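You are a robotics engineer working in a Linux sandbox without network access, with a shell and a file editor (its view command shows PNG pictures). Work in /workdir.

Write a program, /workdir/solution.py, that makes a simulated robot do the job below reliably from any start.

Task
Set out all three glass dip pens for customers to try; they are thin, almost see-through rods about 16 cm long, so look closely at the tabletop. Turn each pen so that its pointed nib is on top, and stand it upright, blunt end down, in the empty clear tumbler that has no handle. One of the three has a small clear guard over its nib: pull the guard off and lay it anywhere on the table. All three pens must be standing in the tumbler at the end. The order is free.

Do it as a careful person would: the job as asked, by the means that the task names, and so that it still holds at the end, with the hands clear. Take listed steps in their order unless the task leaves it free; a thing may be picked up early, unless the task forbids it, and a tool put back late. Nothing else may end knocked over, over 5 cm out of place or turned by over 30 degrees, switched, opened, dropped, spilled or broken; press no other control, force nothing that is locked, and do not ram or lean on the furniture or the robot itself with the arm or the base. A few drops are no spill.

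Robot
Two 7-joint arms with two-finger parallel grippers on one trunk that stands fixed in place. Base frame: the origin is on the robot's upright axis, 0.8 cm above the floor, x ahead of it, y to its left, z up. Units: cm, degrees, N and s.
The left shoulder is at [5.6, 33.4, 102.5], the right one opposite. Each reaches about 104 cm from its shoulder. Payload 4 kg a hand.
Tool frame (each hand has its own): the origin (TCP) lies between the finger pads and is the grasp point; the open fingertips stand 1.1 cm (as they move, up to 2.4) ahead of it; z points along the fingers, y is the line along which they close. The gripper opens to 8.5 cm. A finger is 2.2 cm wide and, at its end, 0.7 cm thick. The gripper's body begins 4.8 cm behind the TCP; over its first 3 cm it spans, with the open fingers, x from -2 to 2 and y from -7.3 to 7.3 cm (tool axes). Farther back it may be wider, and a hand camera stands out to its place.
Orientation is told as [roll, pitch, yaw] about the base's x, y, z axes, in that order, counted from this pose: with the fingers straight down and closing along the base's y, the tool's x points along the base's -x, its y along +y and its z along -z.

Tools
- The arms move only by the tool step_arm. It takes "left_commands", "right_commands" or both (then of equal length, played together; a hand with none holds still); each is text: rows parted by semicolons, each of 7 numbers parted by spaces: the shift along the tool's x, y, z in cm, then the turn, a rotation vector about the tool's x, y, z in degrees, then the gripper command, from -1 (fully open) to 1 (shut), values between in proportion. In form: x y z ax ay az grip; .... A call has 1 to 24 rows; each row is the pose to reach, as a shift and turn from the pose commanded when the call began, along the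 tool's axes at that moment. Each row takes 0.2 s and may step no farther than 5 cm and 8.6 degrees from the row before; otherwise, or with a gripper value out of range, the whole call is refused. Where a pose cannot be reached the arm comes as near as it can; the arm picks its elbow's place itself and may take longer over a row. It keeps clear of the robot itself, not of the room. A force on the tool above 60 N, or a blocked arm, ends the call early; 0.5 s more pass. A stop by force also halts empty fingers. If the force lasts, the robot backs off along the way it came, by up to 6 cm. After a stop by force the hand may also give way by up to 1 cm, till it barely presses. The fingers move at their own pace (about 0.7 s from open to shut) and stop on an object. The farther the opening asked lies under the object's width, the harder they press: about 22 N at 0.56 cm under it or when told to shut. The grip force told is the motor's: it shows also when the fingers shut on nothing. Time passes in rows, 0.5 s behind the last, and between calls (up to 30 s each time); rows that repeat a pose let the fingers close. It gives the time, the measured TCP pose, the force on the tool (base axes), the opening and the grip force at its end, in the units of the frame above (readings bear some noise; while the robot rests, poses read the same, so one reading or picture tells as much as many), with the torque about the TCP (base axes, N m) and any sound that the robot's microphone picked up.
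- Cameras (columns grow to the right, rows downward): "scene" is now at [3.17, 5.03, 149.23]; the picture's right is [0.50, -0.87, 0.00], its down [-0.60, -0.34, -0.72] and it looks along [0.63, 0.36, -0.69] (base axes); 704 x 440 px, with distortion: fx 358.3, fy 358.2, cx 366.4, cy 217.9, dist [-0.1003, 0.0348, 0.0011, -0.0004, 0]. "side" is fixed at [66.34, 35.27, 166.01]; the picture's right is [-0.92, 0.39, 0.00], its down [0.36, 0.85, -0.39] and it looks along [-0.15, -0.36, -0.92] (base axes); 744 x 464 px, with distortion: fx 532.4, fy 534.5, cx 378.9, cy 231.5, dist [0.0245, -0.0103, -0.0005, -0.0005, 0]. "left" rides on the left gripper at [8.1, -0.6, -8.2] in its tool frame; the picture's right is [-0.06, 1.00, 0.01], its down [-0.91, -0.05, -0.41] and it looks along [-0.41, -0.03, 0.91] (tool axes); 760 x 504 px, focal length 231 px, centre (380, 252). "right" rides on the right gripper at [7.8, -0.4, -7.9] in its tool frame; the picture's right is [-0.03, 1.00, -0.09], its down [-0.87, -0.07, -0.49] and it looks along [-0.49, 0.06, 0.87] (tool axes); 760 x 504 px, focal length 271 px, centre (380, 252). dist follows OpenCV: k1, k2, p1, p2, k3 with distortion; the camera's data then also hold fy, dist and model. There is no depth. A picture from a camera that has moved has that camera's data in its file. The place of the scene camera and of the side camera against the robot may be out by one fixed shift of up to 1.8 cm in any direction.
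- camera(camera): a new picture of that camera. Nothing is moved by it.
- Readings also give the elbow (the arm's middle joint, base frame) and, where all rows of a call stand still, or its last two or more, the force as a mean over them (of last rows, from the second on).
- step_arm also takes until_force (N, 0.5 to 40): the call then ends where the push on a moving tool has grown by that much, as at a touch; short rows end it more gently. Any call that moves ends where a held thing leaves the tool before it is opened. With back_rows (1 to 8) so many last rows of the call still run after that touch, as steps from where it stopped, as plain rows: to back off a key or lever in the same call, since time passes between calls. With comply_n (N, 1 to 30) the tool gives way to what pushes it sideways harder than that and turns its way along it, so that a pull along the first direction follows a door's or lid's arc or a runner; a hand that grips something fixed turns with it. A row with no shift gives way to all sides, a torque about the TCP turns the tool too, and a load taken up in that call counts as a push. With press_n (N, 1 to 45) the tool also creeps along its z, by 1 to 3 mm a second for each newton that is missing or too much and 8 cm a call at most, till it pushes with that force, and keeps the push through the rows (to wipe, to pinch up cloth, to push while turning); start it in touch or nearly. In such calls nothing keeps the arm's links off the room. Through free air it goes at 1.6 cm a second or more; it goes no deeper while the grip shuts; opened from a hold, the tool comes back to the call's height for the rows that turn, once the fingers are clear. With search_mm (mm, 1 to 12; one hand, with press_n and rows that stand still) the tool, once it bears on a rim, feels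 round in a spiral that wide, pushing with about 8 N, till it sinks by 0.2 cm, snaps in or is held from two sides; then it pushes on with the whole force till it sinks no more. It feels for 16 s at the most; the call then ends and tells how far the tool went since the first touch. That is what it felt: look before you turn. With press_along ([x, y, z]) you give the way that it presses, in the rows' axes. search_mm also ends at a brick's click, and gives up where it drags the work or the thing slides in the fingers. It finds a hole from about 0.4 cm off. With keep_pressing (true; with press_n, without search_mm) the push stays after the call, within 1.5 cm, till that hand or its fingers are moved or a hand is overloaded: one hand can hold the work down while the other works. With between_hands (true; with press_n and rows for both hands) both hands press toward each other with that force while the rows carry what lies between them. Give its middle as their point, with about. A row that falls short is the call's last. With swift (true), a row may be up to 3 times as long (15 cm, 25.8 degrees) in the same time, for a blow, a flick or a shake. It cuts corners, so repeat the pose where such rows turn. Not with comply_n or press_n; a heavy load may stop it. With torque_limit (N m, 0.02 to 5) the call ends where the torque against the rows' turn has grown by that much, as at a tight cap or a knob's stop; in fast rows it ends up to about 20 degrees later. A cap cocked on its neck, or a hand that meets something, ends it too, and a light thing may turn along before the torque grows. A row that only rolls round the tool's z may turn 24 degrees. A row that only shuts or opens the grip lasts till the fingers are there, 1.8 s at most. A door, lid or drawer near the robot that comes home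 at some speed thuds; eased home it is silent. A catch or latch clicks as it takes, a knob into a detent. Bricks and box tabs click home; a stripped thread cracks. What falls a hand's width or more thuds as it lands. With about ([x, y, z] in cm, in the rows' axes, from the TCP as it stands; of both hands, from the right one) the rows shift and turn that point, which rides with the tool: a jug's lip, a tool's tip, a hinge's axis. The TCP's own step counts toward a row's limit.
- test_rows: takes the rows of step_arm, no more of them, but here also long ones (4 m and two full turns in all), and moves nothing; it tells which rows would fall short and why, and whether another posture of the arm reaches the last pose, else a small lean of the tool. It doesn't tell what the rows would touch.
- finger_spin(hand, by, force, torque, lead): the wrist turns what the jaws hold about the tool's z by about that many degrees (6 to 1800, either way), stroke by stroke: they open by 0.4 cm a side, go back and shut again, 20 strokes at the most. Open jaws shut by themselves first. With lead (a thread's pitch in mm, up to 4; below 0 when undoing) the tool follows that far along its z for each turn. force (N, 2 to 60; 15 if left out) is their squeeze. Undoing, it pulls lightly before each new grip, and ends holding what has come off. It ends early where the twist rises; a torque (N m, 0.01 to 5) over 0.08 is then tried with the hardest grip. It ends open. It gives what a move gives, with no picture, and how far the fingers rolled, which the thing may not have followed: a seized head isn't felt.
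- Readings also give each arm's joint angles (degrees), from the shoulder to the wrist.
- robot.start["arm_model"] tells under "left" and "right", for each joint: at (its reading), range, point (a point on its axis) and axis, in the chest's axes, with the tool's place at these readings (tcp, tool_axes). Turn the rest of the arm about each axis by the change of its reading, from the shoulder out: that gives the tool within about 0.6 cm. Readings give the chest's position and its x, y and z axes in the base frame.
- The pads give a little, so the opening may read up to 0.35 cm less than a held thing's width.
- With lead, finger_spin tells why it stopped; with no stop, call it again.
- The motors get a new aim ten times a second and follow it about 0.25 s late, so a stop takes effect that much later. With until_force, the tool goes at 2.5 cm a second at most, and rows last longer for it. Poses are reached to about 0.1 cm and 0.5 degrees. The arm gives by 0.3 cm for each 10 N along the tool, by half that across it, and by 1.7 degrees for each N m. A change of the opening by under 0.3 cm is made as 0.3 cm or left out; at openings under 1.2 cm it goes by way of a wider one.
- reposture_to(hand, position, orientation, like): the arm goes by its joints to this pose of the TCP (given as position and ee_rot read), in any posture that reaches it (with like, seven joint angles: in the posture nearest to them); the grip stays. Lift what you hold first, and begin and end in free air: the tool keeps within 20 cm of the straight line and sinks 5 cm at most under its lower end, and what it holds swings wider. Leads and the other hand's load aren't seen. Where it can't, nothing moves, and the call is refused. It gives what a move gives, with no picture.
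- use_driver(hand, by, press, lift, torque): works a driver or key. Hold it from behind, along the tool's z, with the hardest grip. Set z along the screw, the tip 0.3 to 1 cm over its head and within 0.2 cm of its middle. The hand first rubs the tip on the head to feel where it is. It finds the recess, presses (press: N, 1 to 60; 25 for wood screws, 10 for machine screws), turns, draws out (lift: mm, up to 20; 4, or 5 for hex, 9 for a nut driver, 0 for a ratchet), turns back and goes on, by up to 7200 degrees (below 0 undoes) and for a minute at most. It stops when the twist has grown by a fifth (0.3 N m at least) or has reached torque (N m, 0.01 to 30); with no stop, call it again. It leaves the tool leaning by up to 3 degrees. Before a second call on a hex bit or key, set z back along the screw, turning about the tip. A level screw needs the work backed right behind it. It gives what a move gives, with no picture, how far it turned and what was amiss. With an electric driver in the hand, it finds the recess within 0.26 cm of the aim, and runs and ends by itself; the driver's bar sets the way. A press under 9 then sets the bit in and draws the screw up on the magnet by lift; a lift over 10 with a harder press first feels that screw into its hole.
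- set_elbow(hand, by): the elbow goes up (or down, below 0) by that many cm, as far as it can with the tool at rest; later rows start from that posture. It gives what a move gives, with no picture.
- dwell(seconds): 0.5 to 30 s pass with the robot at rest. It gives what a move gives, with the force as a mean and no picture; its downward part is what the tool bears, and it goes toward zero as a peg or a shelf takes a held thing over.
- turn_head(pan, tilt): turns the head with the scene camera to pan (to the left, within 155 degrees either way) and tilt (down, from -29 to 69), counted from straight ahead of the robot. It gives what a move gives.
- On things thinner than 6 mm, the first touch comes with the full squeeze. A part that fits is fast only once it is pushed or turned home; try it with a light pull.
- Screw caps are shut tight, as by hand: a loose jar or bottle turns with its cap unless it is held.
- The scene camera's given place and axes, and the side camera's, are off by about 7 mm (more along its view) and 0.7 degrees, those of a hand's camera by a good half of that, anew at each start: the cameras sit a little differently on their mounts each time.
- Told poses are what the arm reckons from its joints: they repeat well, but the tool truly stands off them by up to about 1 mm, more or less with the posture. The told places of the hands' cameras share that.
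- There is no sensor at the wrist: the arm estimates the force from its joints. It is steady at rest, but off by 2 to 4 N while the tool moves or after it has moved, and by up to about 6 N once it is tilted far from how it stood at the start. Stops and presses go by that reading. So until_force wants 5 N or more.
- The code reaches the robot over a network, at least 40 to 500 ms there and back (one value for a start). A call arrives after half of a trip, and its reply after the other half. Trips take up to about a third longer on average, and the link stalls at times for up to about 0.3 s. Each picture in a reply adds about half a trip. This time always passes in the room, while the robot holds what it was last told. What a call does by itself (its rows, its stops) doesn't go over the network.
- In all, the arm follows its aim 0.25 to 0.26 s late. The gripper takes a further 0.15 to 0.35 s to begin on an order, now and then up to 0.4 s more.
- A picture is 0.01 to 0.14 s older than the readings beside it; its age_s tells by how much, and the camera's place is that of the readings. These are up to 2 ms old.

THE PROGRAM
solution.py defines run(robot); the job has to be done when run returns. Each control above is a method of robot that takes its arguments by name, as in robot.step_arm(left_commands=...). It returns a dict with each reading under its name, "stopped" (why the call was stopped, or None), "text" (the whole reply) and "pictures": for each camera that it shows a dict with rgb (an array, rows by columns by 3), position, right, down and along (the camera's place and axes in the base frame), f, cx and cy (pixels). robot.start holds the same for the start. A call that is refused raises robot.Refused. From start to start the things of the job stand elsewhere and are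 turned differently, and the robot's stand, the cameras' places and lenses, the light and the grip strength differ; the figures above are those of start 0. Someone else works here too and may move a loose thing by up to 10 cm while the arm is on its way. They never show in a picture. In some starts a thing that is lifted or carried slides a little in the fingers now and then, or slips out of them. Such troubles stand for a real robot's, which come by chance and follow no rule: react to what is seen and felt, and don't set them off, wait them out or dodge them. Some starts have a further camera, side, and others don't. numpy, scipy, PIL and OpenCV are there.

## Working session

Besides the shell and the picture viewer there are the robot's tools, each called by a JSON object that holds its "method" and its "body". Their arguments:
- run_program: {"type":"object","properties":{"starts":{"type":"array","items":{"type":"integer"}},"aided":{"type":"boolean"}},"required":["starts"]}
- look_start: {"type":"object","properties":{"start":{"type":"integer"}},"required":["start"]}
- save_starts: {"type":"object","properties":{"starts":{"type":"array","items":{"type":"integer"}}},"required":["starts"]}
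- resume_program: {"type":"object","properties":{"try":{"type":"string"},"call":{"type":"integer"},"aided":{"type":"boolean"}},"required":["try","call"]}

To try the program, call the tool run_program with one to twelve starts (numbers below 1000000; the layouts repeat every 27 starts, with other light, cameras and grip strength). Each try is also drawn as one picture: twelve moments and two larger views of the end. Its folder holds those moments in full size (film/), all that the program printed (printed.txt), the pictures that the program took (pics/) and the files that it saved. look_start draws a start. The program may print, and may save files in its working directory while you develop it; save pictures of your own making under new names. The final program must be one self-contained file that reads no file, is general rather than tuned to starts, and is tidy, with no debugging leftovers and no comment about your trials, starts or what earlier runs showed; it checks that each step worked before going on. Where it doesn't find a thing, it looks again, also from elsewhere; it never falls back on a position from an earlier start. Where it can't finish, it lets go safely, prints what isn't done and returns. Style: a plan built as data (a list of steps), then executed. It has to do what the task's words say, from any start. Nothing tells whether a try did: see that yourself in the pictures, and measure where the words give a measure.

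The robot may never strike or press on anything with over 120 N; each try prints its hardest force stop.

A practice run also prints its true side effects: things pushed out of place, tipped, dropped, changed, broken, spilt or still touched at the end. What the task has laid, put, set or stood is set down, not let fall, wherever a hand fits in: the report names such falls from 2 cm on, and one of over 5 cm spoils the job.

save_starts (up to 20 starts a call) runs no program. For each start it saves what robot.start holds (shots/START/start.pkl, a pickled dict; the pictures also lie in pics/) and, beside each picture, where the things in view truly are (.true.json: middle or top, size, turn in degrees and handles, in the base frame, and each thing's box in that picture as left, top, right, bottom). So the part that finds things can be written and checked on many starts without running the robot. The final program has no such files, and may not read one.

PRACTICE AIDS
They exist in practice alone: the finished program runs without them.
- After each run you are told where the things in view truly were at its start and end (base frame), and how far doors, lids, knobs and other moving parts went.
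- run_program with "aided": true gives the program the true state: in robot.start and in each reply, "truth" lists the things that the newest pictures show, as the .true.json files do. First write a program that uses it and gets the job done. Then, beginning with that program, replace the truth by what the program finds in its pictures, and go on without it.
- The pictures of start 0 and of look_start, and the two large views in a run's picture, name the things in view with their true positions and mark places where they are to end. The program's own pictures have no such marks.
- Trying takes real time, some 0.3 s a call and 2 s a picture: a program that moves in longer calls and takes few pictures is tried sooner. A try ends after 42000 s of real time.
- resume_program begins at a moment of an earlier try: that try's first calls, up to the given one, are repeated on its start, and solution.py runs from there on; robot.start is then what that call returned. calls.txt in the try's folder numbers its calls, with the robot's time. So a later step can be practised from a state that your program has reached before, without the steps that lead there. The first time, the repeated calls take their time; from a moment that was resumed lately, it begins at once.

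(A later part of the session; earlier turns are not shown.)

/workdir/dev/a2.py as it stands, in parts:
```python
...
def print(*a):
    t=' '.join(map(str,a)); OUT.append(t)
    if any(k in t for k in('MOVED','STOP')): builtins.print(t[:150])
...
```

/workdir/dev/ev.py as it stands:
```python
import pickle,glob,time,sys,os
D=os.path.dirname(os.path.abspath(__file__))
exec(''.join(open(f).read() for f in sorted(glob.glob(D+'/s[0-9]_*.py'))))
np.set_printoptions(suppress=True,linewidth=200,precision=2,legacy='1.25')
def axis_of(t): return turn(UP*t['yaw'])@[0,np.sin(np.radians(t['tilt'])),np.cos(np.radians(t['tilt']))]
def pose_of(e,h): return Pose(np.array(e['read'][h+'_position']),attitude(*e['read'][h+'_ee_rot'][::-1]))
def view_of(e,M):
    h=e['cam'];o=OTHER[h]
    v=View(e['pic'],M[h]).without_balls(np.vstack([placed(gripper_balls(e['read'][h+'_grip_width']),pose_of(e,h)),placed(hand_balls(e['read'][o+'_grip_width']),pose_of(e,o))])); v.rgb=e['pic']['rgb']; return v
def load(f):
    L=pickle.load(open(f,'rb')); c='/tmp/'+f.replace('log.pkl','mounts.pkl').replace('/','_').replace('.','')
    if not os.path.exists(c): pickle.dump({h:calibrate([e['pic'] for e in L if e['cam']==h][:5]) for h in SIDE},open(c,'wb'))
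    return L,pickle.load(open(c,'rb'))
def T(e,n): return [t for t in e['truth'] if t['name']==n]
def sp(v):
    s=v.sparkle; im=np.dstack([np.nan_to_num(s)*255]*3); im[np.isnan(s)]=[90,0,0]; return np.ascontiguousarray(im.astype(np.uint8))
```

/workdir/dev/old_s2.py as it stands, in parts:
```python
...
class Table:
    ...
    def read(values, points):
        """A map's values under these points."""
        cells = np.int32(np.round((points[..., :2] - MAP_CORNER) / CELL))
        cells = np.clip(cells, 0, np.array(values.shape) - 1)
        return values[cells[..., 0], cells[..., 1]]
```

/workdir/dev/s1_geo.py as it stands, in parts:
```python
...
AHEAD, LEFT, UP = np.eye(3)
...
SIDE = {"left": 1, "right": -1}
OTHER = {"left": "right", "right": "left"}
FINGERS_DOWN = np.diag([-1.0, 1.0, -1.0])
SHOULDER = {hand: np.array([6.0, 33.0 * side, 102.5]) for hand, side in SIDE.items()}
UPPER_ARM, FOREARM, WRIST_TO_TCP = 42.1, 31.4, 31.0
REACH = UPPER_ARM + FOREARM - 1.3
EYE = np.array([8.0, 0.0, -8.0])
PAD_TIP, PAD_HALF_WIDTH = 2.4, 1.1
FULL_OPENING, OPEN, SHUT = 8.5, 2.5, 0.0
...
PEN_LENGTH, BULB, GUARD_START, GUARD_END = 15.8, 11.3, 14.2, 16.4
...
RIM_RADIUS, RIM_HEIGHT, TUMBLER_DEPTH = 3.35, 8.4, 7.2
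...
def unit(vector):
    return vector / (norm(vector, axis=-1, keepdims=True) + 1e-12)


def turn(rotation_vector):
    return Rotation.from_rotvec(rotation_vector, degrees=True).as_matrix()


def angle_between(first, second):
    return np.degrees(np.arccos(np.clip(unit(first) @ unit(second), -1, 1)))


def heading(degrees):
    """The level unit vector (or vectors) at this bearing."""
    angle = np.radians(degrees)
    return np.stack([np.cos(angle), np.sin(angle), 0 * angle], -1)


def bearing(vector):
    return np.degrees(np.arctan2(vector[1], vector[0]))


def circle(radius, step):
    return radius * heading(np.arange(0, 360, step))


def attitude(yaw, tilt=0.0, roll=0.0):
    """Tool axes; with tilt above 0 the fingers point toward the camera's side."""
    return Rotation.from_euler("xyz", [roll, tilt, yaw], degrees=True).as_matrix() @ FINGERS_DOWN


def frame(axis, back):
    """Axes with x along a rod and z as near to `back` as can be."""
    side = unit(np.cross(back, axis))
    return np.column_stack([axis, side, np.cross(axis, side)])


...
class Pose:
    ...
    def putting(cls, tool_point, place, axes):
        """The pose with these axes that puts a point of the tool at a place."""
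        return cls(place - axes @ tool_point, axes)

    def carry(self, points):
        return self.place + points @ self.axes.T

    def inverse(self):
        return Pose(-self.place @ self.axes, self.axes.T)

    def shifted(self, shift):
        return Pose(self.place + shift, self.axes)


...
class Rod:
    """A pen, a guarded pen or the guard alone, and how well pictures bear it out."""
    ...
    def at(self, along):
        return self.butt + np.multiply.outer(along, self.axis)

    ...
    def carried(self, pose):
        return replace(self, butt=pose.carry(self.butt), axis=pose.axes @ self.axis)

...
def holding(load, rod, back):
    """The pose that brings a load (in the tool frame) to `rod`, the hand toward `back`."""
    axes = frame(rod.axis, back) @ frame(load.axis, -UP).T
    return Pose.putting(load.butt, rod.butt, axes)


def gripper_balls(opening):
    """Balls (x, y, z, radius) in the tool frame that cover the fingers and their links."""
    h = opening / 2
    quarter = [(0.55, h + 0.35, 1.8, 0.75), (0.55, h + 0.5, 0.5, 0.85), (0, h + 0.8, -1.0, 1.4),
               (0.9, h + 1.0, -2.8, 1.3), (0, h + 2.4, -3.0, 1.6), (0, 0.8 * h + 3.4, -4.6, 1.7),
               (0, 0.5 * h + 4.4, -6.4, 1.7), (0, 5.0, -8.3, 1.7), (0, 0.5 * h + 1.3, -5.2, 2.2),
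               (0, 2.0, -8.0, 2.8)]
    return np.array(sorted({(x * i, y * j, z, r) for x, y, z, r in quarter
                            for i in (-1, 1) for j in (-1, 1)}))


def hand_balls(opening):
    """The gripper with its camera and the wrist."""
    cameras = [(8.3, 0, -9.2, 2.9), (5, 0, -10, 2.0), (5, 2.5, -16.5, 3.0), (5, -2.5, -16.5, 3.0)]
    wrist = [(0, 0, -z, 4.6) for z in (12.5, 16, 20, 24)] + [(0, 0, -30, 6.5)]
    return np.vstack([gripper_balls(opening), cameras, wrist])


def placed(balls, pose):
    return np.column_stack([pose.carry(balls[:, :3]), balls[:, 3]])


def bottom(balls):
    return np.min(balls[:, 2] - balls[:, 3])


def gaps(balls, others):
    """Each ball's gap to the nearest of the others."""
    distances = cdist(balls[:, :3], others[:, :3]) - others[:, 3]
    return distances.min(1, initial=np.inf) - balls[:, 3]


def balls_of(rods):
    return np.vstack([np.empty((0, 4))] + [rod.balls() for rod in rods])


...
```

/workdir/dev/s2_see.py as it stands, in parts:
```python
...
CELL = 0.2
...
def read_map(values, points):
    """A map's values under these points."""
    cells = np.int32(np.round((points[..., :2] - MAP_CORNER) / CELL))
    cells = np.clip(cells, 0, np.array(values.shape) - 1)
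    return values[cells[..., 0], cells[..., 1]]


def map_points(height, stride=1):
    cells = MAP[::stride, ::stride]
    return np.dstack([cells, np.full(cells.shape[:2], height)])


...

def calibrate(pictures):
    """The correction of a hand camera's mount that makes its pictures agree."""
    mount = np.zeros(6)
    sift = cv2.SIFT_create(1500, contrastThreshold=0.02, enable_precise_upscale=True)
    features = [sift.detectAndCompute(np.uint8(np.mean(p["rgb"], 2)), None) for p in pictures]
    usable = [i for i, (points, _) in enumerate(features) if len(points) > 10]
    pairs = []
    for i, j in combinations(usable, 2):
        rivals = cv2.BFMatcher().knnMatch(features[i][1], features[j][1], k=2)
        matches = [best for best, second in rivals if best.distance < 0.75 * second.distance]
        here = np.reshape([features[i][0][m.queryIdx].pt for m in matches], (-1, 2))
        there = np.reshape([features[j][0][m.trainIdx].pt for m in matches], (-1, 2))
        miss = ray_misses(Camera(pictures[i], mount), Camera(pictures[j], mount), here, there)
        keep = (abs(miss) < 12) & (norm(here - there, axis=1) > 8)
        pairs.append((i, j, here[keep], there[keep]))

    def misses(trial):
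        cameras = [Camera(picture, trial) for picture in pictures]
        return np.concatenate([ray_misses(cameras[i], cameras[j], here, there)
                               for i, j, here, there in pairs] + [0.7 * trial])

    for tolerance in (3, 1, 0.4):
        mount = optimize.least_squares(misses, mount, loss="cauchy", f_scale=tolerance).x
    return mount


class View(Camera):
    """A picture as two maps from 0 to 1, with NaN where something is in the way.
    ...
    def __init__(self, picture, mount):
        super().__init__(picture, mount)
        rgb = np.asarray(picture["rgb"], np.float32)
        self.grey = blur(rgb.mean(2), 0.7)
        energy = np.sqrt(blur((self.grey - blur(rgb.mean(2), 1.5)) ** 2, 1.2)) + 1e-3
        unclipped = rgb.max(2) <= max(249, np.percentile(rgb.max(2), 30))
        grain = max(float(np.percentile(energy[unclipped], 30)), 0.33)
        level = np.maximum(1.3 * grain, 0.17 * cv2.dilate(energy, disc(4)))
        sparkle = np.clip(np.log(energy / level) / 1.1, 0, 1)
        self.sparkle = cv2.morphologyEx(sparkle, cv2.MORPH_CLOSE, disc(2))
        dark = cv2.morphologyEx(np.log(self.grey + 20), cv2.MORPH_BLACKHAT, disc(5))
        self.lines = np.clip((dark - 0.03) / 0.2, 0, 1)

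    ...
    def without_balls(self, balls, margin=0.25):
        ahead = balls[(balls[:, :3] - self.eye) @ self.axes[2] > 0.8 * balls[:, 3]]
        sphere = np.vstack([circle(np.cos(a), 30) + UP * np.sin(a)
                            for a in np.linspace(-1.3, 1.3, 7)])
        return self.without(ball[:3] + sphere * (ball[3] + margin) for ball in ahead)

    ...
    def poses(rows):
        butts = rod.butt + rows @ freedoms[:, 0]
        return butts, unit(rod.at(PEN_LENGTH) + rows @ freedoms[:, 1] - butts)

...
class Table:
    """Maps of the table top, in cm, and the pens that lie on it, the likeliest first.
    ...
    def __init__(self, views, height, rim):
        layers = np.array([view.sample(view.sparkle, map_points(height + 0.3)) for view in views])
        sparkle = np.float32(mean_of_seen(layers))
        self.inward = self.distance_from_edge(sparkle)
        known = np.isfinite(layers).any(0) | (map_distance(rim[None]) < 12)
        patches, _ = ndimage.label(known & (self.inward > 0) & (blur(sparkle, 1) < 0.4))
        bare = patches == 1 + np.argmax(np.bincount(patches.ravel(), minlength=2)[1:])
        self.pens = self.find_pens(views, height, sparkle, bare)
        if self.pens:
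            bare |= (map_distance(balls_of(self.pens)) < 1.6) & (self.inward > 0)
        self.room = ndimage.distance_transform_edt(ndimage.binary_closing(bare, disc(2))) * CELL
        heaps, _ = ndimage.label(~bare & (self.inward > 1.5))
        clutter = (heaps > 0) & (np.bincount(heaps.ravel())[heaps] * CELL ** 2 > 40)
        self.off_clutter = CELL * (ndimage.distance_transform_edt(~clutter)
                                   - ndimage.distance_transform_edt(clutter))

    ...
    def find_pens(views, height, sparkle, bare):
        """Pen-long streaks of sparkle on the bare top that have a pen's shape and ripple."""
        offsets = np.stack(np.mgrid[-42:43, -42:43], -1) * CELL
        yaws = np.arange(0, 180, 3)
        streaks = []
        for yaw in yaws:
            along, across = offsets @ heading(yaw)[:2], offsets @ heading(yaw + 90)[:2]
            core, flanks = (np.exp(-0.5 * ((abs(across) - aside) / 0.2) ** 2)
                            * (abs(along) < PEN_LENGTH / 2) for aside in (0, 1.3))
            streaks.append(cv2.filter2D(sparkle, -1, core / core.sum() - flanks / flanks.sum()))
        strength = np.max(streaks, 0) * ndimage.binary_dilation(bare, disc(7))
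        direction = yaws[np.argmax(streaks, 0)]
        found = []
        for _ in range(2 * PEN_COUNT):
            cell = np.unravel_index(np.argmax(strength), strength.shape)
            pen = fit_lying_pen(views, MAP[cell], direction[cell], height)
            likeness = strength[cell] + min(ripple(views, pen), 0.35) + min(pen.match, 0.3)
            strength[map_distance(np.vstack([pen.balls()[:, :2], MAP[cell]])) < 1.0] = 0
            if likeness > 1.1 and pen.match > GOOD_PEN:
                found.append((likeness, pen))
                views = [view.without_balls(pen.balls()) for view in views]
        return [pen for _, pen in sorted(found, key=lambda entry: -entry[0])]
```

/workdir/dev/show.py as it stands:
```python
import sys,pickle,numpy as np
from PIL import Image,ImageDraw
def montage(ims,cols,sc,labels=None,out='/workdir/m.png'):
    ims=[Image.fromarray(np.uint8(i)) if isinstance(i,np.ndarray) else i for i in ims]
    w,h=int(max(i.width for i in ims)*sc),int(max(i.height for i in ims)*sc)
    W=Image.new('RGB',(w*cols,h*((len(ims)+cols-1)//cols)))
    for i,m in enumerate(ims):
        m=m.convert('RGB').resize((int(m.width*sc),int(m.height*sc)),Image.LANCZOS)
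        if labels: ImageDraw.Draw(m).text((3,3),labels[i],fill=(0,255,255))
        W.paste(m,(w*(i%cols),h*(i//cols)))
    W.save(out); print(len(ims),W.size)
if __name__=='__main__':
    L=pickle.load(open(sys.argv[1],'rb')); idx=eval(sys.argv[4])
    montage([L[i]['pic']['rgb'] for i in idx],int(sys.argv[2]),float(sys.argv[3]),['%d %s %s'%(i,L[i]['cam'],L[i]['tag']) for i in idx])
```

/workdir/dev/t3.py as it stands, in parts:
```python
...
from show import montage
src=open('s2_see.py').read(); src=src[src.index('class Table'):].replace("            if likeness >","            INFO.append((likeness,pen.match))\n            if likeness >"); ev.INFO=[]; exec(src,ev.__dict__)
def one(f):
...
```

View /workdir/m.png

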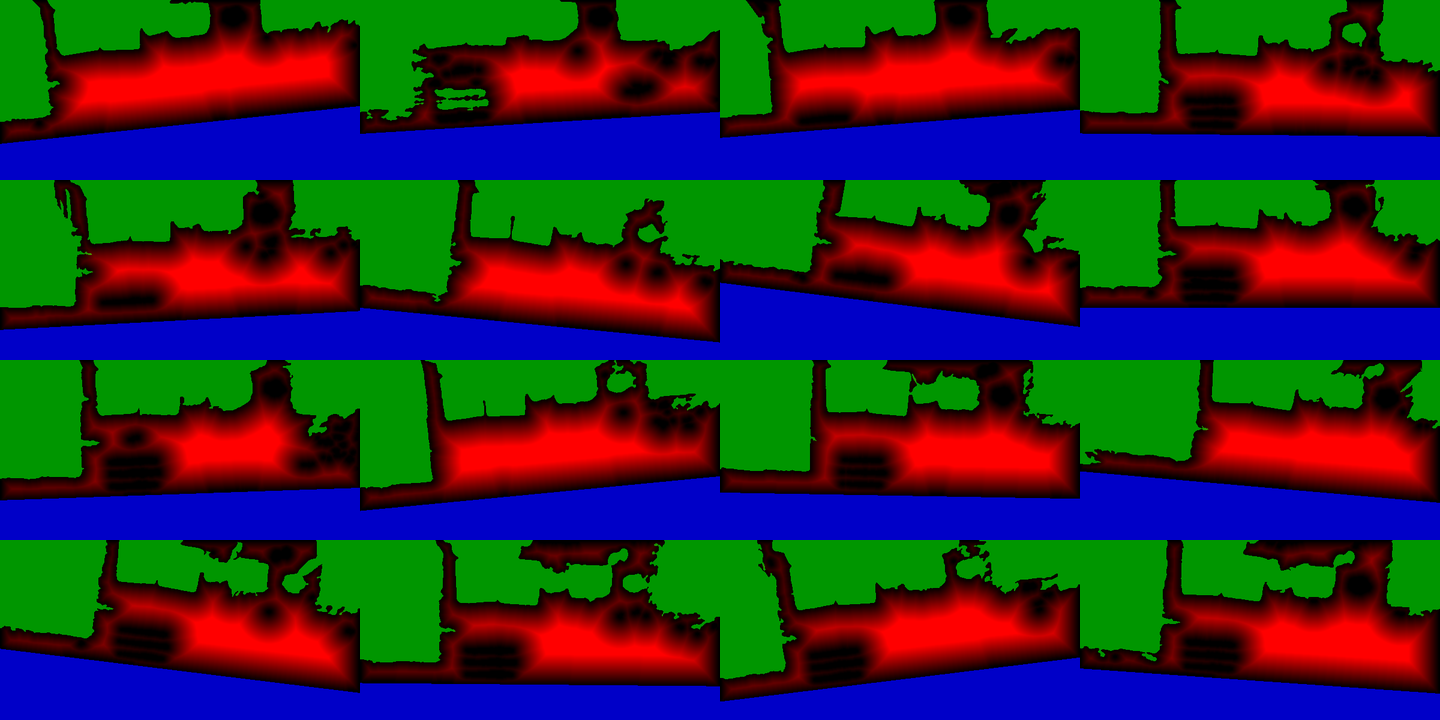

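```bash
cd /workdir/dev && python - <<'EOF'
s=open('s2_see.py').read()
s=s.replace("self.pens = self.find_pens(views, height, sparkle, bare)","self.pens = self.find_pens(views, height, sparkle * (self.inward > 0.7), bare)")
s=s.replace("""        streaks = []
""","""        busy = np.maximum(sparkle, np.float32(0.5) * ~bare)
        streaks = []
""")
s=s.replace("streaks.append(cv2.filter2D(sparkle, -1, core / core.sum() - flanks / flanks.sum()))","""streaks.append(cv2.filter2D(sparkle, -1, core / core.sum())
                           - cv2.filter2D(busy, -1, flanks / flanks.sum()))""")
s=s.replace("30)), 0.33)","30)), 0.45)")
open('s2_see.py','w').write(s)
EOF
python t3.py
```

```text
011_start4/ dz 0.3 [-0.06  0.21] [ 0.06 -0.04]p [0.04 0.23]g [-0.03  0.99]g 1.37/0.7 1.38/0.7 1.34/0.6 1.01/0.3 0.93/0.4 0.89/0.5 4
011_start2/ dz -0.1 [-0.08  0.  ] [-0.03 -0.12]p [-0.06 -0.34]g [-0.01 -0.25]p 1.53/0.7 1.50/0.7 1.47/0.7 1.00/0.5 0.98/0.5 0.96/0.4 5
011_start5/ dz -0.1 [0.   0.01] [-0.01 -0.01]p [ 0.03 -0.04]g [ 0.03 -0.09]p 1.40/0.5 1.40/0.5 1.38/0.5 1.01/0.5 0.99/0.3 0.96/0.4 4
011_start3/ dz -0.0 [-0.19  0.1 ] [-0.14 -0.06]p [-0.1   0.38]g [-0.05  0.23]p 1.45/0.7 1.37/0.7 1.38/0.7 1.03/0.5 1.01/0.5 0.98/0.4 4
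011_start6/ dz -0.1 [-0.07 -0.07] [-0.02 -0.02]p [ 0.01 -0.09]g [ 0.03 -0.15]p Xg 1.54/0.7 1.52/0.7 1.50/0.7 1.10/0.6 0.99/0.4 0.97/0.3 4
013_start1/ dz -0.0 [ 0.12 -0.29] [ 0.13 -0.08]p [0.1 0.1]g [ 0.03 -0.12]p Xg 1.44/0.6 1.44/0.6 1.40/0.6 1.12/0.3 0.96/0.4 0.93/0.3 4
011_start7/ dz -0.0 [-0.08  0.16] [-0.07  0.15]p [-0.08  0.25]g [-0.02  0.21]p 1.53/0.8 1.53/0.8 1.51/0.7 0.97/0.4 0.98/0.3 0.95/0.3 4
013_start10 dz -0.0 [ 0.14 -0.2 ] [ 0.2  -0.06]p [0.26 0.05]g [0.25 0.17]p 1.39/0.6 1.33/0.4 1.31/0.5 1.02/0.5 1.00/0.5 1.04/0.4 4
013_start11 dz -0.1 [-0.02 -0.2 ] [-0.02 -0.03]p [0.02 0.11]g [ 0.04 -0.05]p 1.34/0.4 1.32/0.4 1.26/0.4 0.91/0.4 0.94/0.4 0.89/0.3 4
013_start13 dz 0.1 [ 0.06 -0.07] [ 0.03 -0.3 ]p [ 0.05 -0.2 ]g [ 0.08 -0.38]p 1.36/0.4 1.35/0.4 1.31/0.4 1.01/0.5 1.02/0.3 1.01/0.5 4
013_start12 dz -0.0 [0.08 0.01] [0.03 0.04]p [0.   0.16]g [-0.    0.04]p 1.50/0.8 1.48/0.7 1.47/0.7 0.98/0.4 0.97/0.4 0.95/0.4 5
013_start14 dz -0.1 [ 0.18 -0.06] [ 0.2  -0.27]p [ 0.12 -0.3 ]g [ 0.07 -0.37]p 1.46/0.7 1.46/0.6 1.44/0.6 1.01/0.4 0.94/0.4 0.83/0.2 4
013_start15 dz 0.2 [ 0.01 -0.08] [-0.03 -0.25]p [-0.02 -0.23]g [-0.02 -0.38]p 1.47/0.6 1.46/0.6 1.45/0.6 1.03/0.4 0.98/0.4 0.97/0.4 4
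013_start8/ dz -0.0 [-0.01  0.16] [ 0.01 -0.02]p [-0.02 -0.11]g [-0.08 -0.04]p 1.46/0.6 1.46/0.6 1.42/0.6 1.00/0.5 0.98/0.5 0.97/0.5 4
013_start16 dz -0.0 [0.03 0.02] [-0.05  0.08]p [-0.07  0.15]g [-0.08  0.07]p 1.44/0.6 1.43/0.6 1.40/0.5 1.00/0.5 0.94/0.4 0.86/0.4 3
013_start9/ dz -0.1 [-0.03  0.29] [0.01 0.05]p [0.   0.32]g [-0.08  0.04]p 1.41/0.5 1.41/0.5 1.39/0.5 1.00/0.4 0.97/0.4 0.94/0.3 3
16 (1440, 720)
```

View /workdir/m.png

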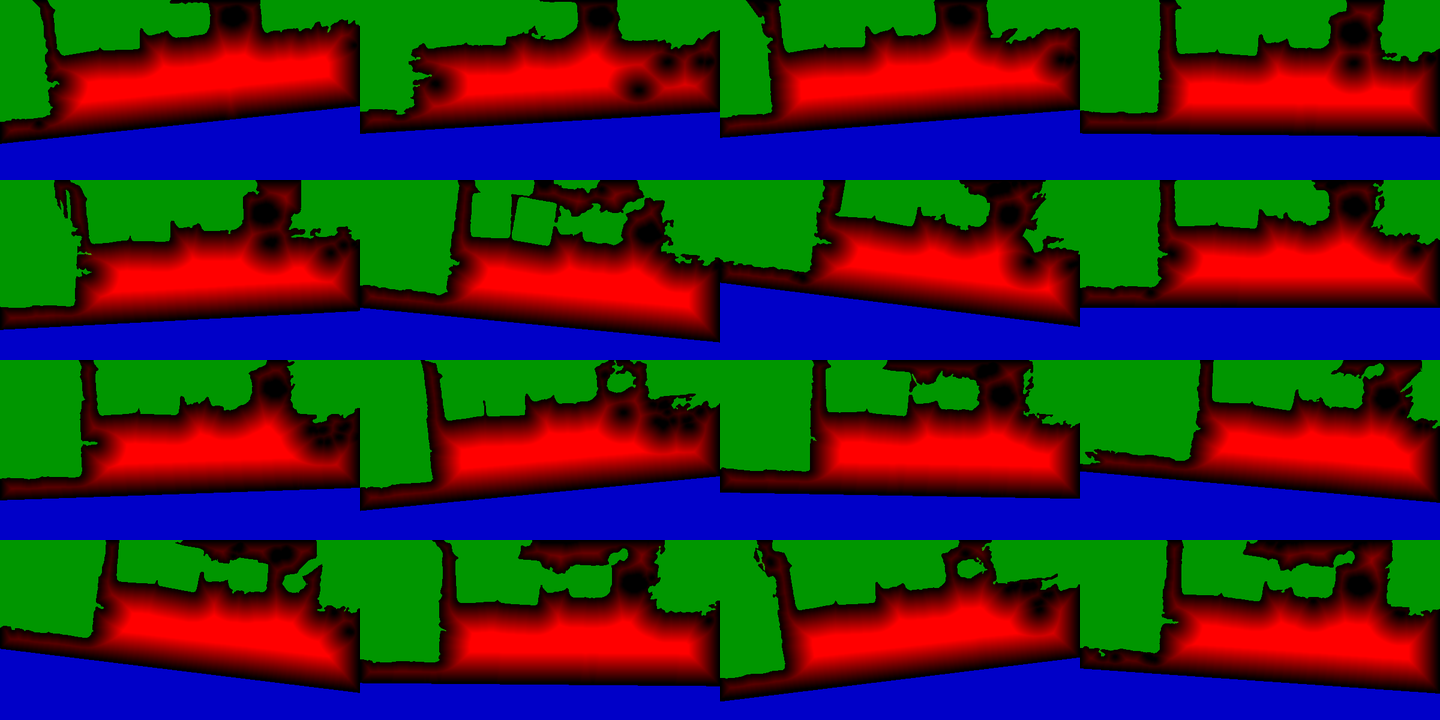

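```bash
cd /workdir/dev && sed -i 's/likeness > 1.1 and/likeness > 1.13 and/' s2_see.py && cat > s3_move.py <<'EOF'
# ---------------------------------------------------------------- moving

MOST_ROWS, ROW_LENGTH, ROW_TURN = 24, 2.8, 7.0
EMPTY_WIDTH = 0.15


class Trouble(Exception):
    """A step didn't work."""


def to_angles(hand, axes):
    """Tool axes as a swing (two numbers) and a yaw that keeps off the wrist's end stop."""
    *_, z, w = Rotation.from_matrix(axes @ FINGERS_DOWN).as_quat()
    yaw = SIDE[hand] * ((SIDE[hand] * 2 * np.degrees(np.arctan2(z, w)) + 40) % 360 - 40)
    swing = Rotation.from_matrix(axes @ FINGERS_DOWN @ turn(-yaw * UP)).as_rotvec(degrees=True)
    return np.append(swing[:2], yaw)


def from_angles(angles):
    return turn(angles * [1, 1, 0]) @ turn(angles * UP) @ FINGERS_DOWN


def steps_between(hand, start, goal, length=ROW_LENGTH):
    """Poses a row apart that follow the start and end at the goal."""
    first, last = to_angles(hand, start.axes), to_angles(hand, goal.axes)
    shift = goal.place - start.place
    count = int(np.ceil(max(norm(shift) / length, norm(last - first) / ROW_TURN) - 1e-3))
    return [Pose(start.place + shift * share, from_angles(first + (last - first) * share))
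            for share in np.linspace(0, 1, count + 1)[1:]]


def shoulder_to_wrist(hand, pose):
    return pose.carry(-WRIST_TO_TCP * UP) - SHOULDER[hand]


def reach_to_spare(hand, pose):
    """How far a pose is inside the arm's range, elbow up; 5 degrees count as 1 cm."""
    arm = shoulder_to_wrist(hand, pose)
    span = norm(arm)
    if not 30 < span < REACH:
        return min(REACH - span, span - 30)
    along = (span ** 2 + FOREARM ** 2 - UPPER_ARM ** 2) / (2 * span)
    forearm = frame(unit(arm), UP) @ [along, 0, -np.sqrt(FOREARM ** 2 - along ** 2)] @ pose.axes
    bend, twist = angle_between(forearm, UP), angle_between(forearm * [1, 1, 0], -AHEAD)
    return min(REACH - span, (114 - bend) / 5, (bend - 12) / 5, (twist - 10) / 5)


def into_reach(hand, pose):
    """The pose, drawn level toward the shoulder if it is too far out."""
    arm = shoulder_to_wrist(hand, pose)
    level = arm * [1, 1, 0]
    excess = norm(level) - np.sqrt(max(REACH ** 2 - arm[2] ** 2, 0))
    return pose.shifted(-unit(level) * max(excess, 0))


class Arms:
    """The arms' readings, what each hand holds (in its tool frame), and plain moves."""

    def __init__(self, robot):
        self.robot = robot
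        self.readings = dict(robot.start)
        self.opening = dict.fromkeys(SIDE, FULL_OPENING)
        self.load = dict.fromkeys(SIDE)
        self.mount = {}

    def pose(self, hand):
        return Pose(np.array(self.readings[f"{hand}_position"], float),
                    attitude(*self.readings[f"{hand}_ee_rot"][::-1]))

    def width(self, hand):
        return self.readings[f"{hand}_grip_width"]

    def held(self, hand):
        return self.load[hand].carried(self.pose(hand))

    def shape(self, hand):
        """Balls in the tool frame that cover a hand and its load."""
        return np.vstack([hand_balls(self.width(hand)), balls_of(filter(None, [self.load[hand]]))])

    def reposture(self, hand):
        side = SIDE[hand]
        self.readings.update(self.robot.reposture_to(
            hand=hand, position=[48, 24 * side, 112], orientation=[0, 0, 15 * side],
            like=[10, 15, 0, 75, 0, 90, 150]))

    def send(self, hand, poses, **options):
        """One call of step_arm. Tells whether it ended at a touch that was asked for."""
        now = self.pose(hand)
        grip = 1 - 2 * self.opening[hand] / FULL_OPENING
        rows = [[*((pose.place - now.place) @ now.axes),
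                 *Rotation.from_matrix(now.axes.T @ pose.axes).as_rotvec(degrees=True), grip]
                for pose in poses]
        commands = "; ".join(" ".join(f"{number:.3f}" for number in row) for row in rows)
        reply = self.robot.step_arm(**{f"{hand}_commands": commands}, **options)
        self.readings.update(reply)
        for holder, load in self.load.items():
            if load and self.width(holder) < EMPTY_WIDTH:
                self.load[holder] = None
                raise Trouble(f"the {load.kind} slipped out of the {holder} hand")
        if reply["stopped"] and "as was asked" not in reply["stopped"]:
            raise Trouble(reply["stopped"])
        now = self.pose(hand)
        miss = norm(now.carry(10 * np.eye(3)) - poses[-1].carry(10 * np.eye(3)), axis=1).max()
        if miss > 1.0 and not reply["stopped"]:
            raise Trouble(f"the {hand} hand fell {miss:.1f} cm short")
        return bool(reply["stopped"])

    def move(self, hand, *goals, row_length=ROW_LENGTH, **options):
        """Go straight from goal to goal. Tells whether a touch ended the move."""
        path = [self.pose(hand)]
        for goal in goals:
            path += steps_between(hand, path[-1], goal, row_length)
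        path = path[1:] + path[-1:]
        return any(self.send(hand, path[first:first + MOST_ROWS], **options)
                   for first in range(0, len(path), MOST_ROWS))

    def shift(self, hand, shift, **options):
        return self.move(hand, self.pose(hand).shifted(shift), **options)

    def feel(self, hand, shift):
        """Creep on until something is touched, and ease off it."""
        touched = self.shift(hand, shift, row_length=0.15, until_force=5.5)
        if touched:
            self.shift(hand, -0.12 * unit(shift))
        return touched

    def grip(self, hand, opening):
        self.opening[hand] = opening
        self.send(hand, [self.pose(hand)])

    def take(self, hand, rod):
        """Shut on a rod, which the pads centre between them."""
        self.grip(hand, SHUT)
        if self.width(hand) < EMPTY_WIDTH:
            raise Trouble(f"the {hand} hand missed the {rod.kind}")
        load = rod.carried(self.pose(hand).inverse())
        self.load[hand] = Rod(load.butt * [1, 0, 1], unit(load.axis * [1, 0, 1]), rod.kind)

    def release(self, hand, opening=OPEN):
        self.load[hand] = None
        self.grip(hand, opening)

    def picture(self, hand):
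        """A hand camera's picture, and the balls that cover the hands in it."""
        other = OTHER[hand]
        return (self.robot.camera(camera=hand)["pictures"][hand],
                np.vstack([placed(gripper_balls(self.width(hand)), self.pose(hand)),
                           placed(hand_balls(self.width(other)), self.pose(other))]))

    def view(self, hand):
        picture, hands = self.picture(hand)
        return View(picture, self.mount[hand]).without_balls(hands)


EOF
cat > s4_world.py <<'EOF'
# ---------------------------------------------------------------- choosing poses

WANTED_GAP, CLUTTER_HEIGHT, RELEASE_OPENING = 2.5, 8.0, 3.0


@dataclass(frozen=True)
class Hold:
    """How the right hand takes a pen from the nib's side: the place on the pen, the
    point of the tool that goes there, and the fingers' tilt toward the butt."""
    along: float
    tool_point: tuple
    tilt: float

    def on(self, pen, back):
        axes = frame(pen.axis, back) @ attitude(0, self.tilt)
        return Pose.putting(self.tool_point, pen.at(self.along), axes)


GUARD_HOLD = Hold(15.45, (-0.4, 0, 1.8), 45)
BULB_HOLD = Hold(BULB, (0, 0, 1.2), 58)


@dataclass(eq=False)
class Grasp:
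    hand: str
    pose: Pose
    opening: float

    def hover(self, height):
        """Above the grasp and a little behind it, so that the camera sees the pen."""
        ahead = unit(self.pose.axes[:, 0] * [1, 1, 0])
        return into_reach(self.hand, self.pose.shifted(height * UP - 0.3 * height * ahead))


def shortage(value, wanted):
    return np.maximum(wanted - value, 0)


def hands_fit(load):
    """Whether the right hand has room at the bulb of a pen that the left holds so."""
    right = placed(hand_balls(OPEN), BULB_HOLD.on(load, -UP))
    return gaps(right, hand_balls(OPEN)).min() > 0


class World:
    """What is known about the table, and the choice of poses that keep clear of it all."""

    def __init__(self, arms):
        self.arms = arms
        self.height = self.rim = self.table = self.guard = None
        self.lying, self.standing = [], []
        self.variety = 0.0
        self.random = np.random.default_rng(0)

    def cheapest(self, what, options, penalty):
        """The best of (cost, option) pairs once penalty(option), never negative, is added.

        `variety` blurs the costs, so that a second attempt needn't repeat the first.
        """
        blurred = [(cost + self.variety * self.random.random(), option) for cost, option in options]
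        best, least = None, np.inf
        for cost, option in sorted(blurred, key=lambda pair: pair[0]):
            if cost >= least:
                break
            total = cost + penalty(option)
            if total < least:
                best, least = option, total
        if best is None:
            raise Trouble(f"found no clear {what}")
        return best

    def tumbler_gaps(self, balls):
        """Each ball's gap to the tumbler and the pens in it."""
        offset = balls[:, :3] - self.rim
        outside = shortage(RIM_RADIUS + 0.2, norm(offset[:, :2], axis=1))
        glass = np.hypot(outside, offset[:, 2].clip(0)) - balls[:, 3]
        return np.minimum(glass, gaps(balls, balls_of(self.standing)))

    def low_things(self):
        return balls_of(filter(None, self.lying + [self.guard]))

    def crowding(self, balls, others):
        """The least gap to the tumbler and `others`, and a penalty for all that is near."""
        hard = np.minimum(self.tumbler_gaps(balls), gaps(balls, others)).min()
        above = balls[:, 2] - self.height - CLUTTER_HEIGHT
        clutter = np.min(np.maximum(read_map(self.table.off_clutter, balls), above) - balls[:, 3])
        low = gaps(balls, self.low_things()).min()
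        return hard, 4 * shortage(hard, WANTED_GAP) ** 2 + 4 * shortage(clutter, 1.5) + 15 * shortage(low, 1.0)

    def awkwardness(self, hand, poses, shape, others=balls_of([])):
        """A penalty for the worst of these poses; infinite if one is out of reach or hits."""
        spare = min(reach_to_spare(hand, pose) for pose in poses)
        if spare < -0.01:
            return np.inf
        body = np.vstack([placed(shape[shape[:, 3] > 1], pose) for pose in poses])
        gap, penalty = self.crowding(np.vstack([placed(shape, pose) for pose in poses]), others)
        if gap < 0.1 or bottom(body) < self.height + 0.5:
            return np.inf
        return penalty + shortage(spare, 3)

    def other_hand(self, hand):
        return placed(self.arms.shape(OTHER[hand]), self.arms.pose(OTHER[hand]))

    def route(self, hand, goal, lowest=3.0):
        """Poses that lead up, across (perhaps in a bow) and down to the goal."""
        start, shape, others = self.arms.pose(hand), self.arms.shape(hand), self.other_hand(hand)
        direct = [start] + steps_between(hand, start, goal)
        heights = [bottom(placed(shape, pose)) - self.height for pose in direct]
        arch = np.sin(np.linspace(0, np.pi, len(direct)))
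        allowed = min(0.2, self.crowding(placed(shape, start), others)[0]) - 0.2

        def path(floor, bow):
            across = [into_reach(hand, pose.shifted(bow * share * AHEAD + shortage(height, floor) * UP))
                      for pose, share, height in zip(direct, arch, heights)]
            return steps_between(hand, start, across[0]) + across + steps_between(hand, across[-1], goal)

        def penalty(option):
            total = 0
            for pose in path(*option):
                gap, crowding = self.crowding(placed(shape, pose), others)
                if gap < allowed:
                    return np.inf
                total += crowding + 5 * shortage(reach_to_spare(hand, pose), 0)
                if self.arms.load[hand]:
                    middle = pose.carry(self.arms.load[hand].middle())
                    total += shortage(read_map(self.table.inward, middle), 3)
            return total

        options = [(rise + abs(bow) / 2, (lowest + rise, bow))
                   for rise, bow in product(range(0, 25, 4), (0, -6, 6, -12, 12))]
        return path(*self.cheapest(f"way for the {hand} hand", options, penalty))

    def spots(self, spacing):
        """Places on the bare table, well behind its edge."""
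        points = map_points(self.height, round(spacing / CELL)).reshape(-1, 3)
        roomy = (read_map(self.table.room, points) > 3) & (read_map(self.table.inward, points) > 5)
        return points[roomy]

    def backdrop(self, eye, points):
        """The share of these points that don't have bare table behind them, seen from an eye."""
        rays = unit(points - eye)
        lengths = (points[:, 2] - self.height) / np.maximum(-rays[:, 2], 0.1)
        trail = points + np.multiply.outer(np.linspace(0.1, 1, 8), lengths[:, None] * rays)
        balls = np.pad(trail.reshape(-1, 3), [(0, 0), (0, 1)])
        things = np.minimum(self.tumbler_gaps(balls), gaps(balls, self.low_things()))
        blocked = things.reshape(trail.shape[:2]).min(0) < 1.2
        return np.mean(blocked | (read_map(self.table.room, trail[-1]) < 1.2))

    def viewpoint(self, hand, target, fault, others):
        """A pose from which the camera sees a target, with the least fault(eye)."""
        side, shape, options = SIDE[hand], self.arms.shape(hand), []
        for yaw, tilt, roll in product((30, 60, 90, 120), (-20, 0, 25, 50), (0, -30)):
            axes = attitude(yaw * side, tilt, roll * side)
            for distance, aside in product((17, 24, 32, 42), (-0.6, -0.3, 0, 0.3, 0.6)):
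                pose = Pose.putting(EYE + distance * unit(np.array([-0.15, aside, 1])), target, axes)
                detour = norm(pose.place - self.arms.pose(hand).place) / 30
                options.append((fault(pose.carry(EYE)) + abs(aside) + detour, pose))
        return self.cheapest("place to look from", options,
                             lambda pose: self.awkwardness(hand, [pose], shape, others)
                             + 5 * shortage(bottom(placed(shape, pose)) - self.height, 3))

    def side_viewpoint(self, hand, free_part, others):
        """A pose for a square look at the free part of the pen in the other hand."""
        holder, pen = self.arms.pose(OTHER[hand]), self.arms.held(OTHER[hand])
        points = pen.at(np.linspace(*free_part, 6))
        target, holder_balls = points.mean(0), placed(hand_balls(1), holder)

        def fault(eye):
            sight = np.pad(np.linspace(target, eye, 12), [(0, 0), (0, 1)])
            hidden = gaps(sight, holder_balls).min() < 1
            squareness = abs(unit(eye - target) @ holder.axes[:, 1])
            return (30 * shortage(squareness, 0.65) + 10 * self.backdrop(eye, points) + 30 * hidden
                    + 5 * abs(unit(eye - target) @ pen.axis) + norm(eye - target) / 4)

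        return self.viewpoint(hand, target, fault, others)

    def grasp(self, pen, hands):
        """How to pick a lying pen up: if possible so that the right hand can take it over."""
        options = []
        for hand, along, lean, facing, opening in product(
                hands, (6, 4.5, 3, 8, 11), (25, 35, 12, -10, -30), (1, -1), (OPEN, 1.7)):
            tilt = lean * facing
            axes = attitude(bearing(-facing * pen.axis), tilt)
            pose = Pose.putting([-0.6 * np.sign(tilt), 0, 2.2], pen.at(along), axes)
            pose = pose.shifted(UP * (self.height - lowest_pad_corner(pose)))
            direct = hand == "left" and hands_fit(pen.carried(pose.inverse()))
            cost = abs(along - 6) + abs(lean - 25) / 8 + 3 * (facing < 0) + 4 * (OPEN - opening)
            options.append((cost + 25 * (not direct), Grasp(hand, pose, opening)))
        return self.cheapest("grasp", options, lambda grasp: self.awkwardness(
            grasp.hand, [grasp.pose, grasp.hover(4), grasp.hover(10)], hand_balls(grasp.opening)))

    def meeting_pose(self):
        """Where the left hand holds its pen out: low over bare table, nib to the right."""
        load, shape, start = self.arms.load["left"], self.arms.shape("left"), self.arms.pose("left")
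        open_hand = hand_balls(OPEN)

        def pose_for(spot, height, yaw, pitch, roll):
            axes = turn(yaw * UP) @ turn(-pitch * LEFT) @ turn(roll * AHEAD)
            pen = Rod(spot + UP * height - heading(yaw) * PEN_LENGTH / 2, axes[:, 0])
            return holding(load, pen, axes[:, 2])

        def penalty(option):
            left = pose_for(*option)
            pen, back = load.carried(left), -left.axes[:, 2]
            total = self.awkwardness("left", [left, left.shifted(5 * back)], shape)
            if total == np.inf:
                return total
            right = [BULB_HOLD.on(pen, back), GUARD_HOLD.on(pen, back).shifted(4 * pen.axis)]
            right.append(right[0].shifted(8 * pen.axis))
            nib = pen.at(np.linspace(9, 18, 7))
            return (total + self.awkwardness("right", right, open_hand)
                    + 25 * self.backdrop(left.carry(EYE), nib))

        options = [(1.5 * height + abs(yaw + 90) / 12 + pitch / 5 + roll / 8 + norm(spot - start.place) / 8,
                    (spot, height, yaw, pitch, roll))
                   for spot in self.spots(4) if abs(spot[1]) < 36
                   for height, yaw, pitch, roll in product((3, 7, 12, 17), (-90, -115, -65), (0, 18), (0, 25))]
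        return pose_for(*self.cheapest("place for the hands to meet", options, penalty))

    def resting_pose(self, hand):
        """A pose with the hand's load just above a free place on the table."""
        load, shape, start = self.arms.load[hand], self.arms.shape(hand), self.arms.pose(hand)
        others, things = self.other_hand(hand), self.low_things()
        aim = start.place - 6 * LEFT if load.kind == "guard" else start.place * [1, 0, 1] + 12 * LEFT

        def pose_for(spot, yaw, pitch):
            rod = replace(load, butt=spot, axis=turn(yaw * UP) @ turn(-pitch * LEFT) @ AHEAD)
            pose = holding(load, rod, UP).shifted(spot - rod.middle())
            return pose.shifted(UP * (self.height + 0.7 - bottom(placed(shape, pose))))

        def penalty(option):
            pose = pose_for(*option)
            balls = load.carried(pose).balls()
            room = min(read_map(self.table.room, balls).min() - 3, gaps(balls, things).min(),
                       self.tumbler_gaps(balls).min() - 3)
            return self.awkwardness(hand, [pose], shape, others) + 3 * shortage(room, 4)

        options = [(norm((spot - aim)[:2]) / 5 + abs(yaw + 90) / 20 + abs(pitch), (spot, yaw, pitch))
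                   for spot in self.spots(4)
                   for yaw, pitch in product(range(-270, 90, 30), (0, 20, -20, 40))]
        return pose_for(*self.cheapest("place on the table", options, penalty))

    def insertion(self):
        """The right hand's poses with its pen above the tumbler and standing in it."""
        load, standing = self.arms.load["right"], balls_of(self.standing)
        shape, start = hand_balls(RELEASE_OPENING), to_angles("right", self.arms.pose("right").axes)
        floor, options = self.rim - TUMBLER_DEPTH * UP, []
        for foot, rest in product(np.vstack([0 * UP, circle(1, 45), circle(1.9, 30)]), circle(1.9, 20)):
            pen = Rod(floor + foot, unit(self.rim + rest - floor - foot))
            gap = gaps(pen.balls(), standing).min()
            later_nib = np.append(self.rim + unit(rest - foot + 0.01 * rest) * 7, 0)
            in_the_way = shortage(gaps(later_nib[None], balls_of(self.lying))[0], 22)
            cost = (30 * shortage(gap, 0.7) + shortage(angle_between(pen.axis, UP), 22) / 4
                    + in_the_way / 2 + 2 * abs(np.cross(unit(rest), foot)[2]))
            options += [(cost, (pen, back)) for back in circle(1, 30)]

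        def poses_for(pen, back):
            goal = holding(load, pen, back)
            return goal.shifted(pen.axis * (TUMBLER_DEPTH + 3) / pen.axis[2]), goal

        def penalty(option):
            entry, goal = poses_for(*option)
            way = [goal.shifted((entry.place - goal.place) * share) for share in (0, 0.25, 0.5, 1)]
            return self.awkwardness("right", way, shape) + norm(to_angles("right", goal.axes) - start) / 50

        return poses_for(*self.cheapest("way into the tumbler", options, penalty))


EOF
python - <<'EOF'
s=open('s1_geo.py').read()
s=s.replace('''def gripper_balls(''','''def lowest_pad_corner(pose):
    corners = np.array([[PAD_HALF_WIDTH, 0, PAD_TIP], [-PAD_HALF_WIDTH, 0, PAD_TIP]])
    return pose.carry(corners)[:, 2].min()


def gripper_balls(''')
open('s1_geo.py','w').write(s)
EOF
cat > t9.py <<'EOF'
from ev import *
from multiprocessing import Pool
class Mock(Arms):
    def __init__(s):
        s.p={h:Pose(np.array([55,36*k,106.]),attitude(80*k,35)) for h,k in SIDE.items()}; s.park=dict(s.p); s.load=dict.fromkeys(SIDE)
    def pose(s,h): return s.p[h]
    def width(s,h): return .7 if s.load[h] else 2.5
def one(f):
    z,rim,d=pickle.load(open(f,'rb')); tb=Table.__new__(Table); tb.__dict__=d
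    A=Mock(); W=World(A); W.height,W.rim,W.table,W.lying=z,rim,tb,sorted(tb.pens[:3],key=lambda p:(p.kind=='pen',norm(p.middle()-rim)))
    out=[f[8:-4]+' rim %s'%rim[:2].round()]; TT={}
    def tm(n,fn,*a):
        t=time.time(); r=fn(*a); TT[n]=max(TT.get(n,0),round(time.time()-t,1)); return r
    def go(h,p,*a):
        r=tm('route',W.route,h,p,*a); A.p[h]=p; return max(bottom(placed(A.shape(h),q))-z for q in r)
    try:
      while W.lying:
        pen=W.lying.pop(0); g=tm('grasp',W.grasp,pen,SIDE); go(g.hand,g.hover(10)); A.p[g.hand]=g.pose; l=A.load['left']=pen.carried(g.pose.inverse()); A.p['left']=g.pose.shifted(3*UP)
        m=tm('meet',W.meeting_pose); h=go('left',m); p=A.held('left'); back=-m.axes[:,2]
        o='  %s s%.1f t%.0f | %s h%.0f/%.0f y%.0f p%.0f r%.0f'%(g.hand[0],l.along(UP*2.2),90-angle_between(l.axis,UP),p.middle()[:2].round(),p.butt[2]-z,h,bearing(p.axis),90-angle_between(p.axis,UP),90-angle_between(m.axes[:,1],UP))
        go('right',tm('side',W.side_viewpoint,'right',(10,16),W.other_hand('right')))
        if p.kind!='pen':
            q=GUARD_HOLD.on(p,back); go('right',q.shifted(4*p.axis)); A.load['right']=replace(p,kind='guard').carried(q.inverse()); r=tm('rest',W.resting_pose,'right'); go('right',r); W.guard=A.held('right'); A.load['right']=None; o+=' G%s'%W.guard.middle()[:2].round()
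        q=BULB_HOLD.on(p,back); go('right',q.shifted(8*p.axis)); A.p['right']=q; A.load={'left':None,'right':replace(p,kind='pen').carried(q.inverse())}; A.p['left']=m.shifted(5*back-3*p.axis); go('left',A.park['left'])
        e,q=tm('ins',W.insertion); go('right',e,10.5); v=tm('side',W.side_viewpoint,'left',(0,8),W.other_hand('left')); go('left',v); eye=v.carry(EYE)-A.held('right').at(4); A.p['right']=q; p=A.held('right')
        o+=' | az%.0f l%.0f gap%.1f %s sq%.1f d%.0f'%(bearing(p.axis),angle_between(p.axis,UP),min(9,gaps(p.balls(),balls_of(W.standing)).min()),to_angles('right',q.axes).round(),abs(unit(eye)@q.axes[:,1]),norm(eye)); out.append(o)
        u=unit((p.at(7.6)-rim)*[1,1,0]); W.standing.append(Rod(rim-7.2*UP-2.75*u,unit(5.4*u+7.2*UP))); A.load['right']=None; A.p['right']=e; go('left',A.park['left']); go('right',A.park['right'])
    except Trouble as t: out.append('TROUBLE %s'%t)
    print('\n'.join(out),TT if f.endswith('3.pkl') else '',flush=True)
with Pool(2) as p: p.map(one,['/tmp/tb_%d.pkl'%i for i in (1,3,4,7,13,16,14,15)])
EOF
python t9.py
```

```text
3 rim [67.  7.]
  l s6.6 t23 | [78. 10.] h3/3 y-90 p0 r-25 G[ 74. -10.] | az-80 l15 gap9.0 [ -2. -25. -32.] sq0.7 d17
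  l s6.6 t23 | [78. 10.] h3/3 y-90 p0 r-25 | az-140 l8 gap0.9 [-12. -34. -32.] sq0.6 d17
  l s6.6 t23 | [78. 10.] h3/3 y-90 p0 r-25 | az-0 l0 gap0.7 [ -0. -32.  -0.] sq0.7 d17 {'grasp': 0, 'route': 0, 'meet': 0.2, 'side': 0.1, 'rest': 0, 'ins': 0.7}
1 rim [ 74. -35.]
  l s6.6 t23 | [70.  2.] h3/3 y-90 p0 r0 G[ 70. -14.] | az-80 l15 gap9.0 [-13. -13. -61.] sq0.7 d17
  l s6.6 t23 | [70. 14.] h3/3 y-90 p0 r0 | az-180 l7 gap0.9 [-32.  -6. -92.] sq0.7 d24
  l s6.6 t23 | [70. 14.] h3/3 y-90 p0 r0 | az-30 l0 gap0.7 [-28. -16. -60.] sq0.7 d17 
4 rim [67.  0.]
  l s6.6 t23 | [66. 26.] h3/3 y-90 p18 r0 G[ 74. -10.] | az-100 l15 gap9.0 [-13. -18. -62.] sq0.5 d17
  l s6.6 t23 | [66. 26.] h3/3 y-90 p18 r0 G[78. 18.] | az-140 l8 gap0.8 [-23. -22. -62.] sq0.8 d17
  l s6.6 t23 | [66. 30.] h3/3 y-115 p0 r0 | az-34 l7 gap0.7 [  31.  -11. -302.] sq0.8 d17 
7 rim [59. -1.]
  l s6.6 t23 | [70.  2.] h3/3 y-90 p0 r0 G[ 70. -18.] | az-100 l15 gap9.0 [-17.  -3. -90.] sq0.7 d17
  l s6.6 t23 | [70.  2.] h3/3 y-90 p0 r0 | az180 l7 gap0.9 [-28. -22. -62.] sq0.8 d24
  l s6.6 t23 | [70.  2.] h3/3 y-90 p0 r0 | az45 l8 gap0.8 [ -5. -27.   1.] sq0.9 d17 
13 rim [62. -2.]
  l s6.6 t23 | [74.  2.] h3/3 y-90 p0 r0 G[ 74. -18.] | az-97 l22 gap9.0 [-10.  -3. -90.] sq0.7 d17
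  l s6.6 t23 | [74.  2.] h3/3 y-90 p0 r0 | az180 l7 gap0.9 [-28. -22. -62.] sq0.5 d17
  l s6.6 t23 | [74.  2.] h3/3 y-90 p0 r0 | az45 l8 gap0.8 [ -5. -27.   1.] sq0.9 d17 {'grasp': 0, 'route': 0, 'meet': 0.1, 'side': 0.2, 'rest': 0, 'ins': 0.7}
16 rim [71.  8.]
  l s6.6 t23 | [62. 10.] h3/3 y-90 p0 r0 G[ 62. -10.] | az-60 l15 gap9.0 [ 12. -25.  -3.] sq0.9 d24
  l s6.6 t23 | [62. 10.] h3/3 y-90 p0 r0 | az-88 l13 gap0.7 [ -4. -27. -32.] sq0.7 d17
  l s6.6 t23 | [62. 10.] h3/3 y-90 p0 r0 | az-180 l7 gap0.7 [  32.   -6. -268.] sq0.7 d17 
14 rim [ 65. -18.]
  l s6.6 t23 | [66.  6.] h3/3 y-90 p18 r0 G[ 70. -30.] | az-60 l15 gap9.0 [-15.  -9. -60.] sq0.7 d17
  l s6.6 t23 | [70.  6.] h3/3 y-90 p18 r0 | az-105 l8 gap0.8 [ -9. -29. -32.] sq0.6 d17
  l s6.6 t23 | [66.  6.] h3/3 y-90 p18 r0 | az-180 l7 gap0.7 [-32.  -6. -92.] sq0.8 d17 
15 rim [ 78. -23.]
  l s6.6 t23 | [66. 14.] h3/3 y-90 p0 r0 G[66. -6.] | az-100 l15 gap9.0 [-13. -18. -62.] sq0.6 d17
  l s6.6 t23 | [70. 14.] h3/3 y-90 p0 r0 | az-180 l7 gap0.9 [-28. -22. -62.] sq0.6 d17
  l s6.6 t23 | [66. 18.] h3/3 y-90 p0 r0 | az45 l8 gap0.8 [ 11. -22.  30.] sq0.9 d17 
```

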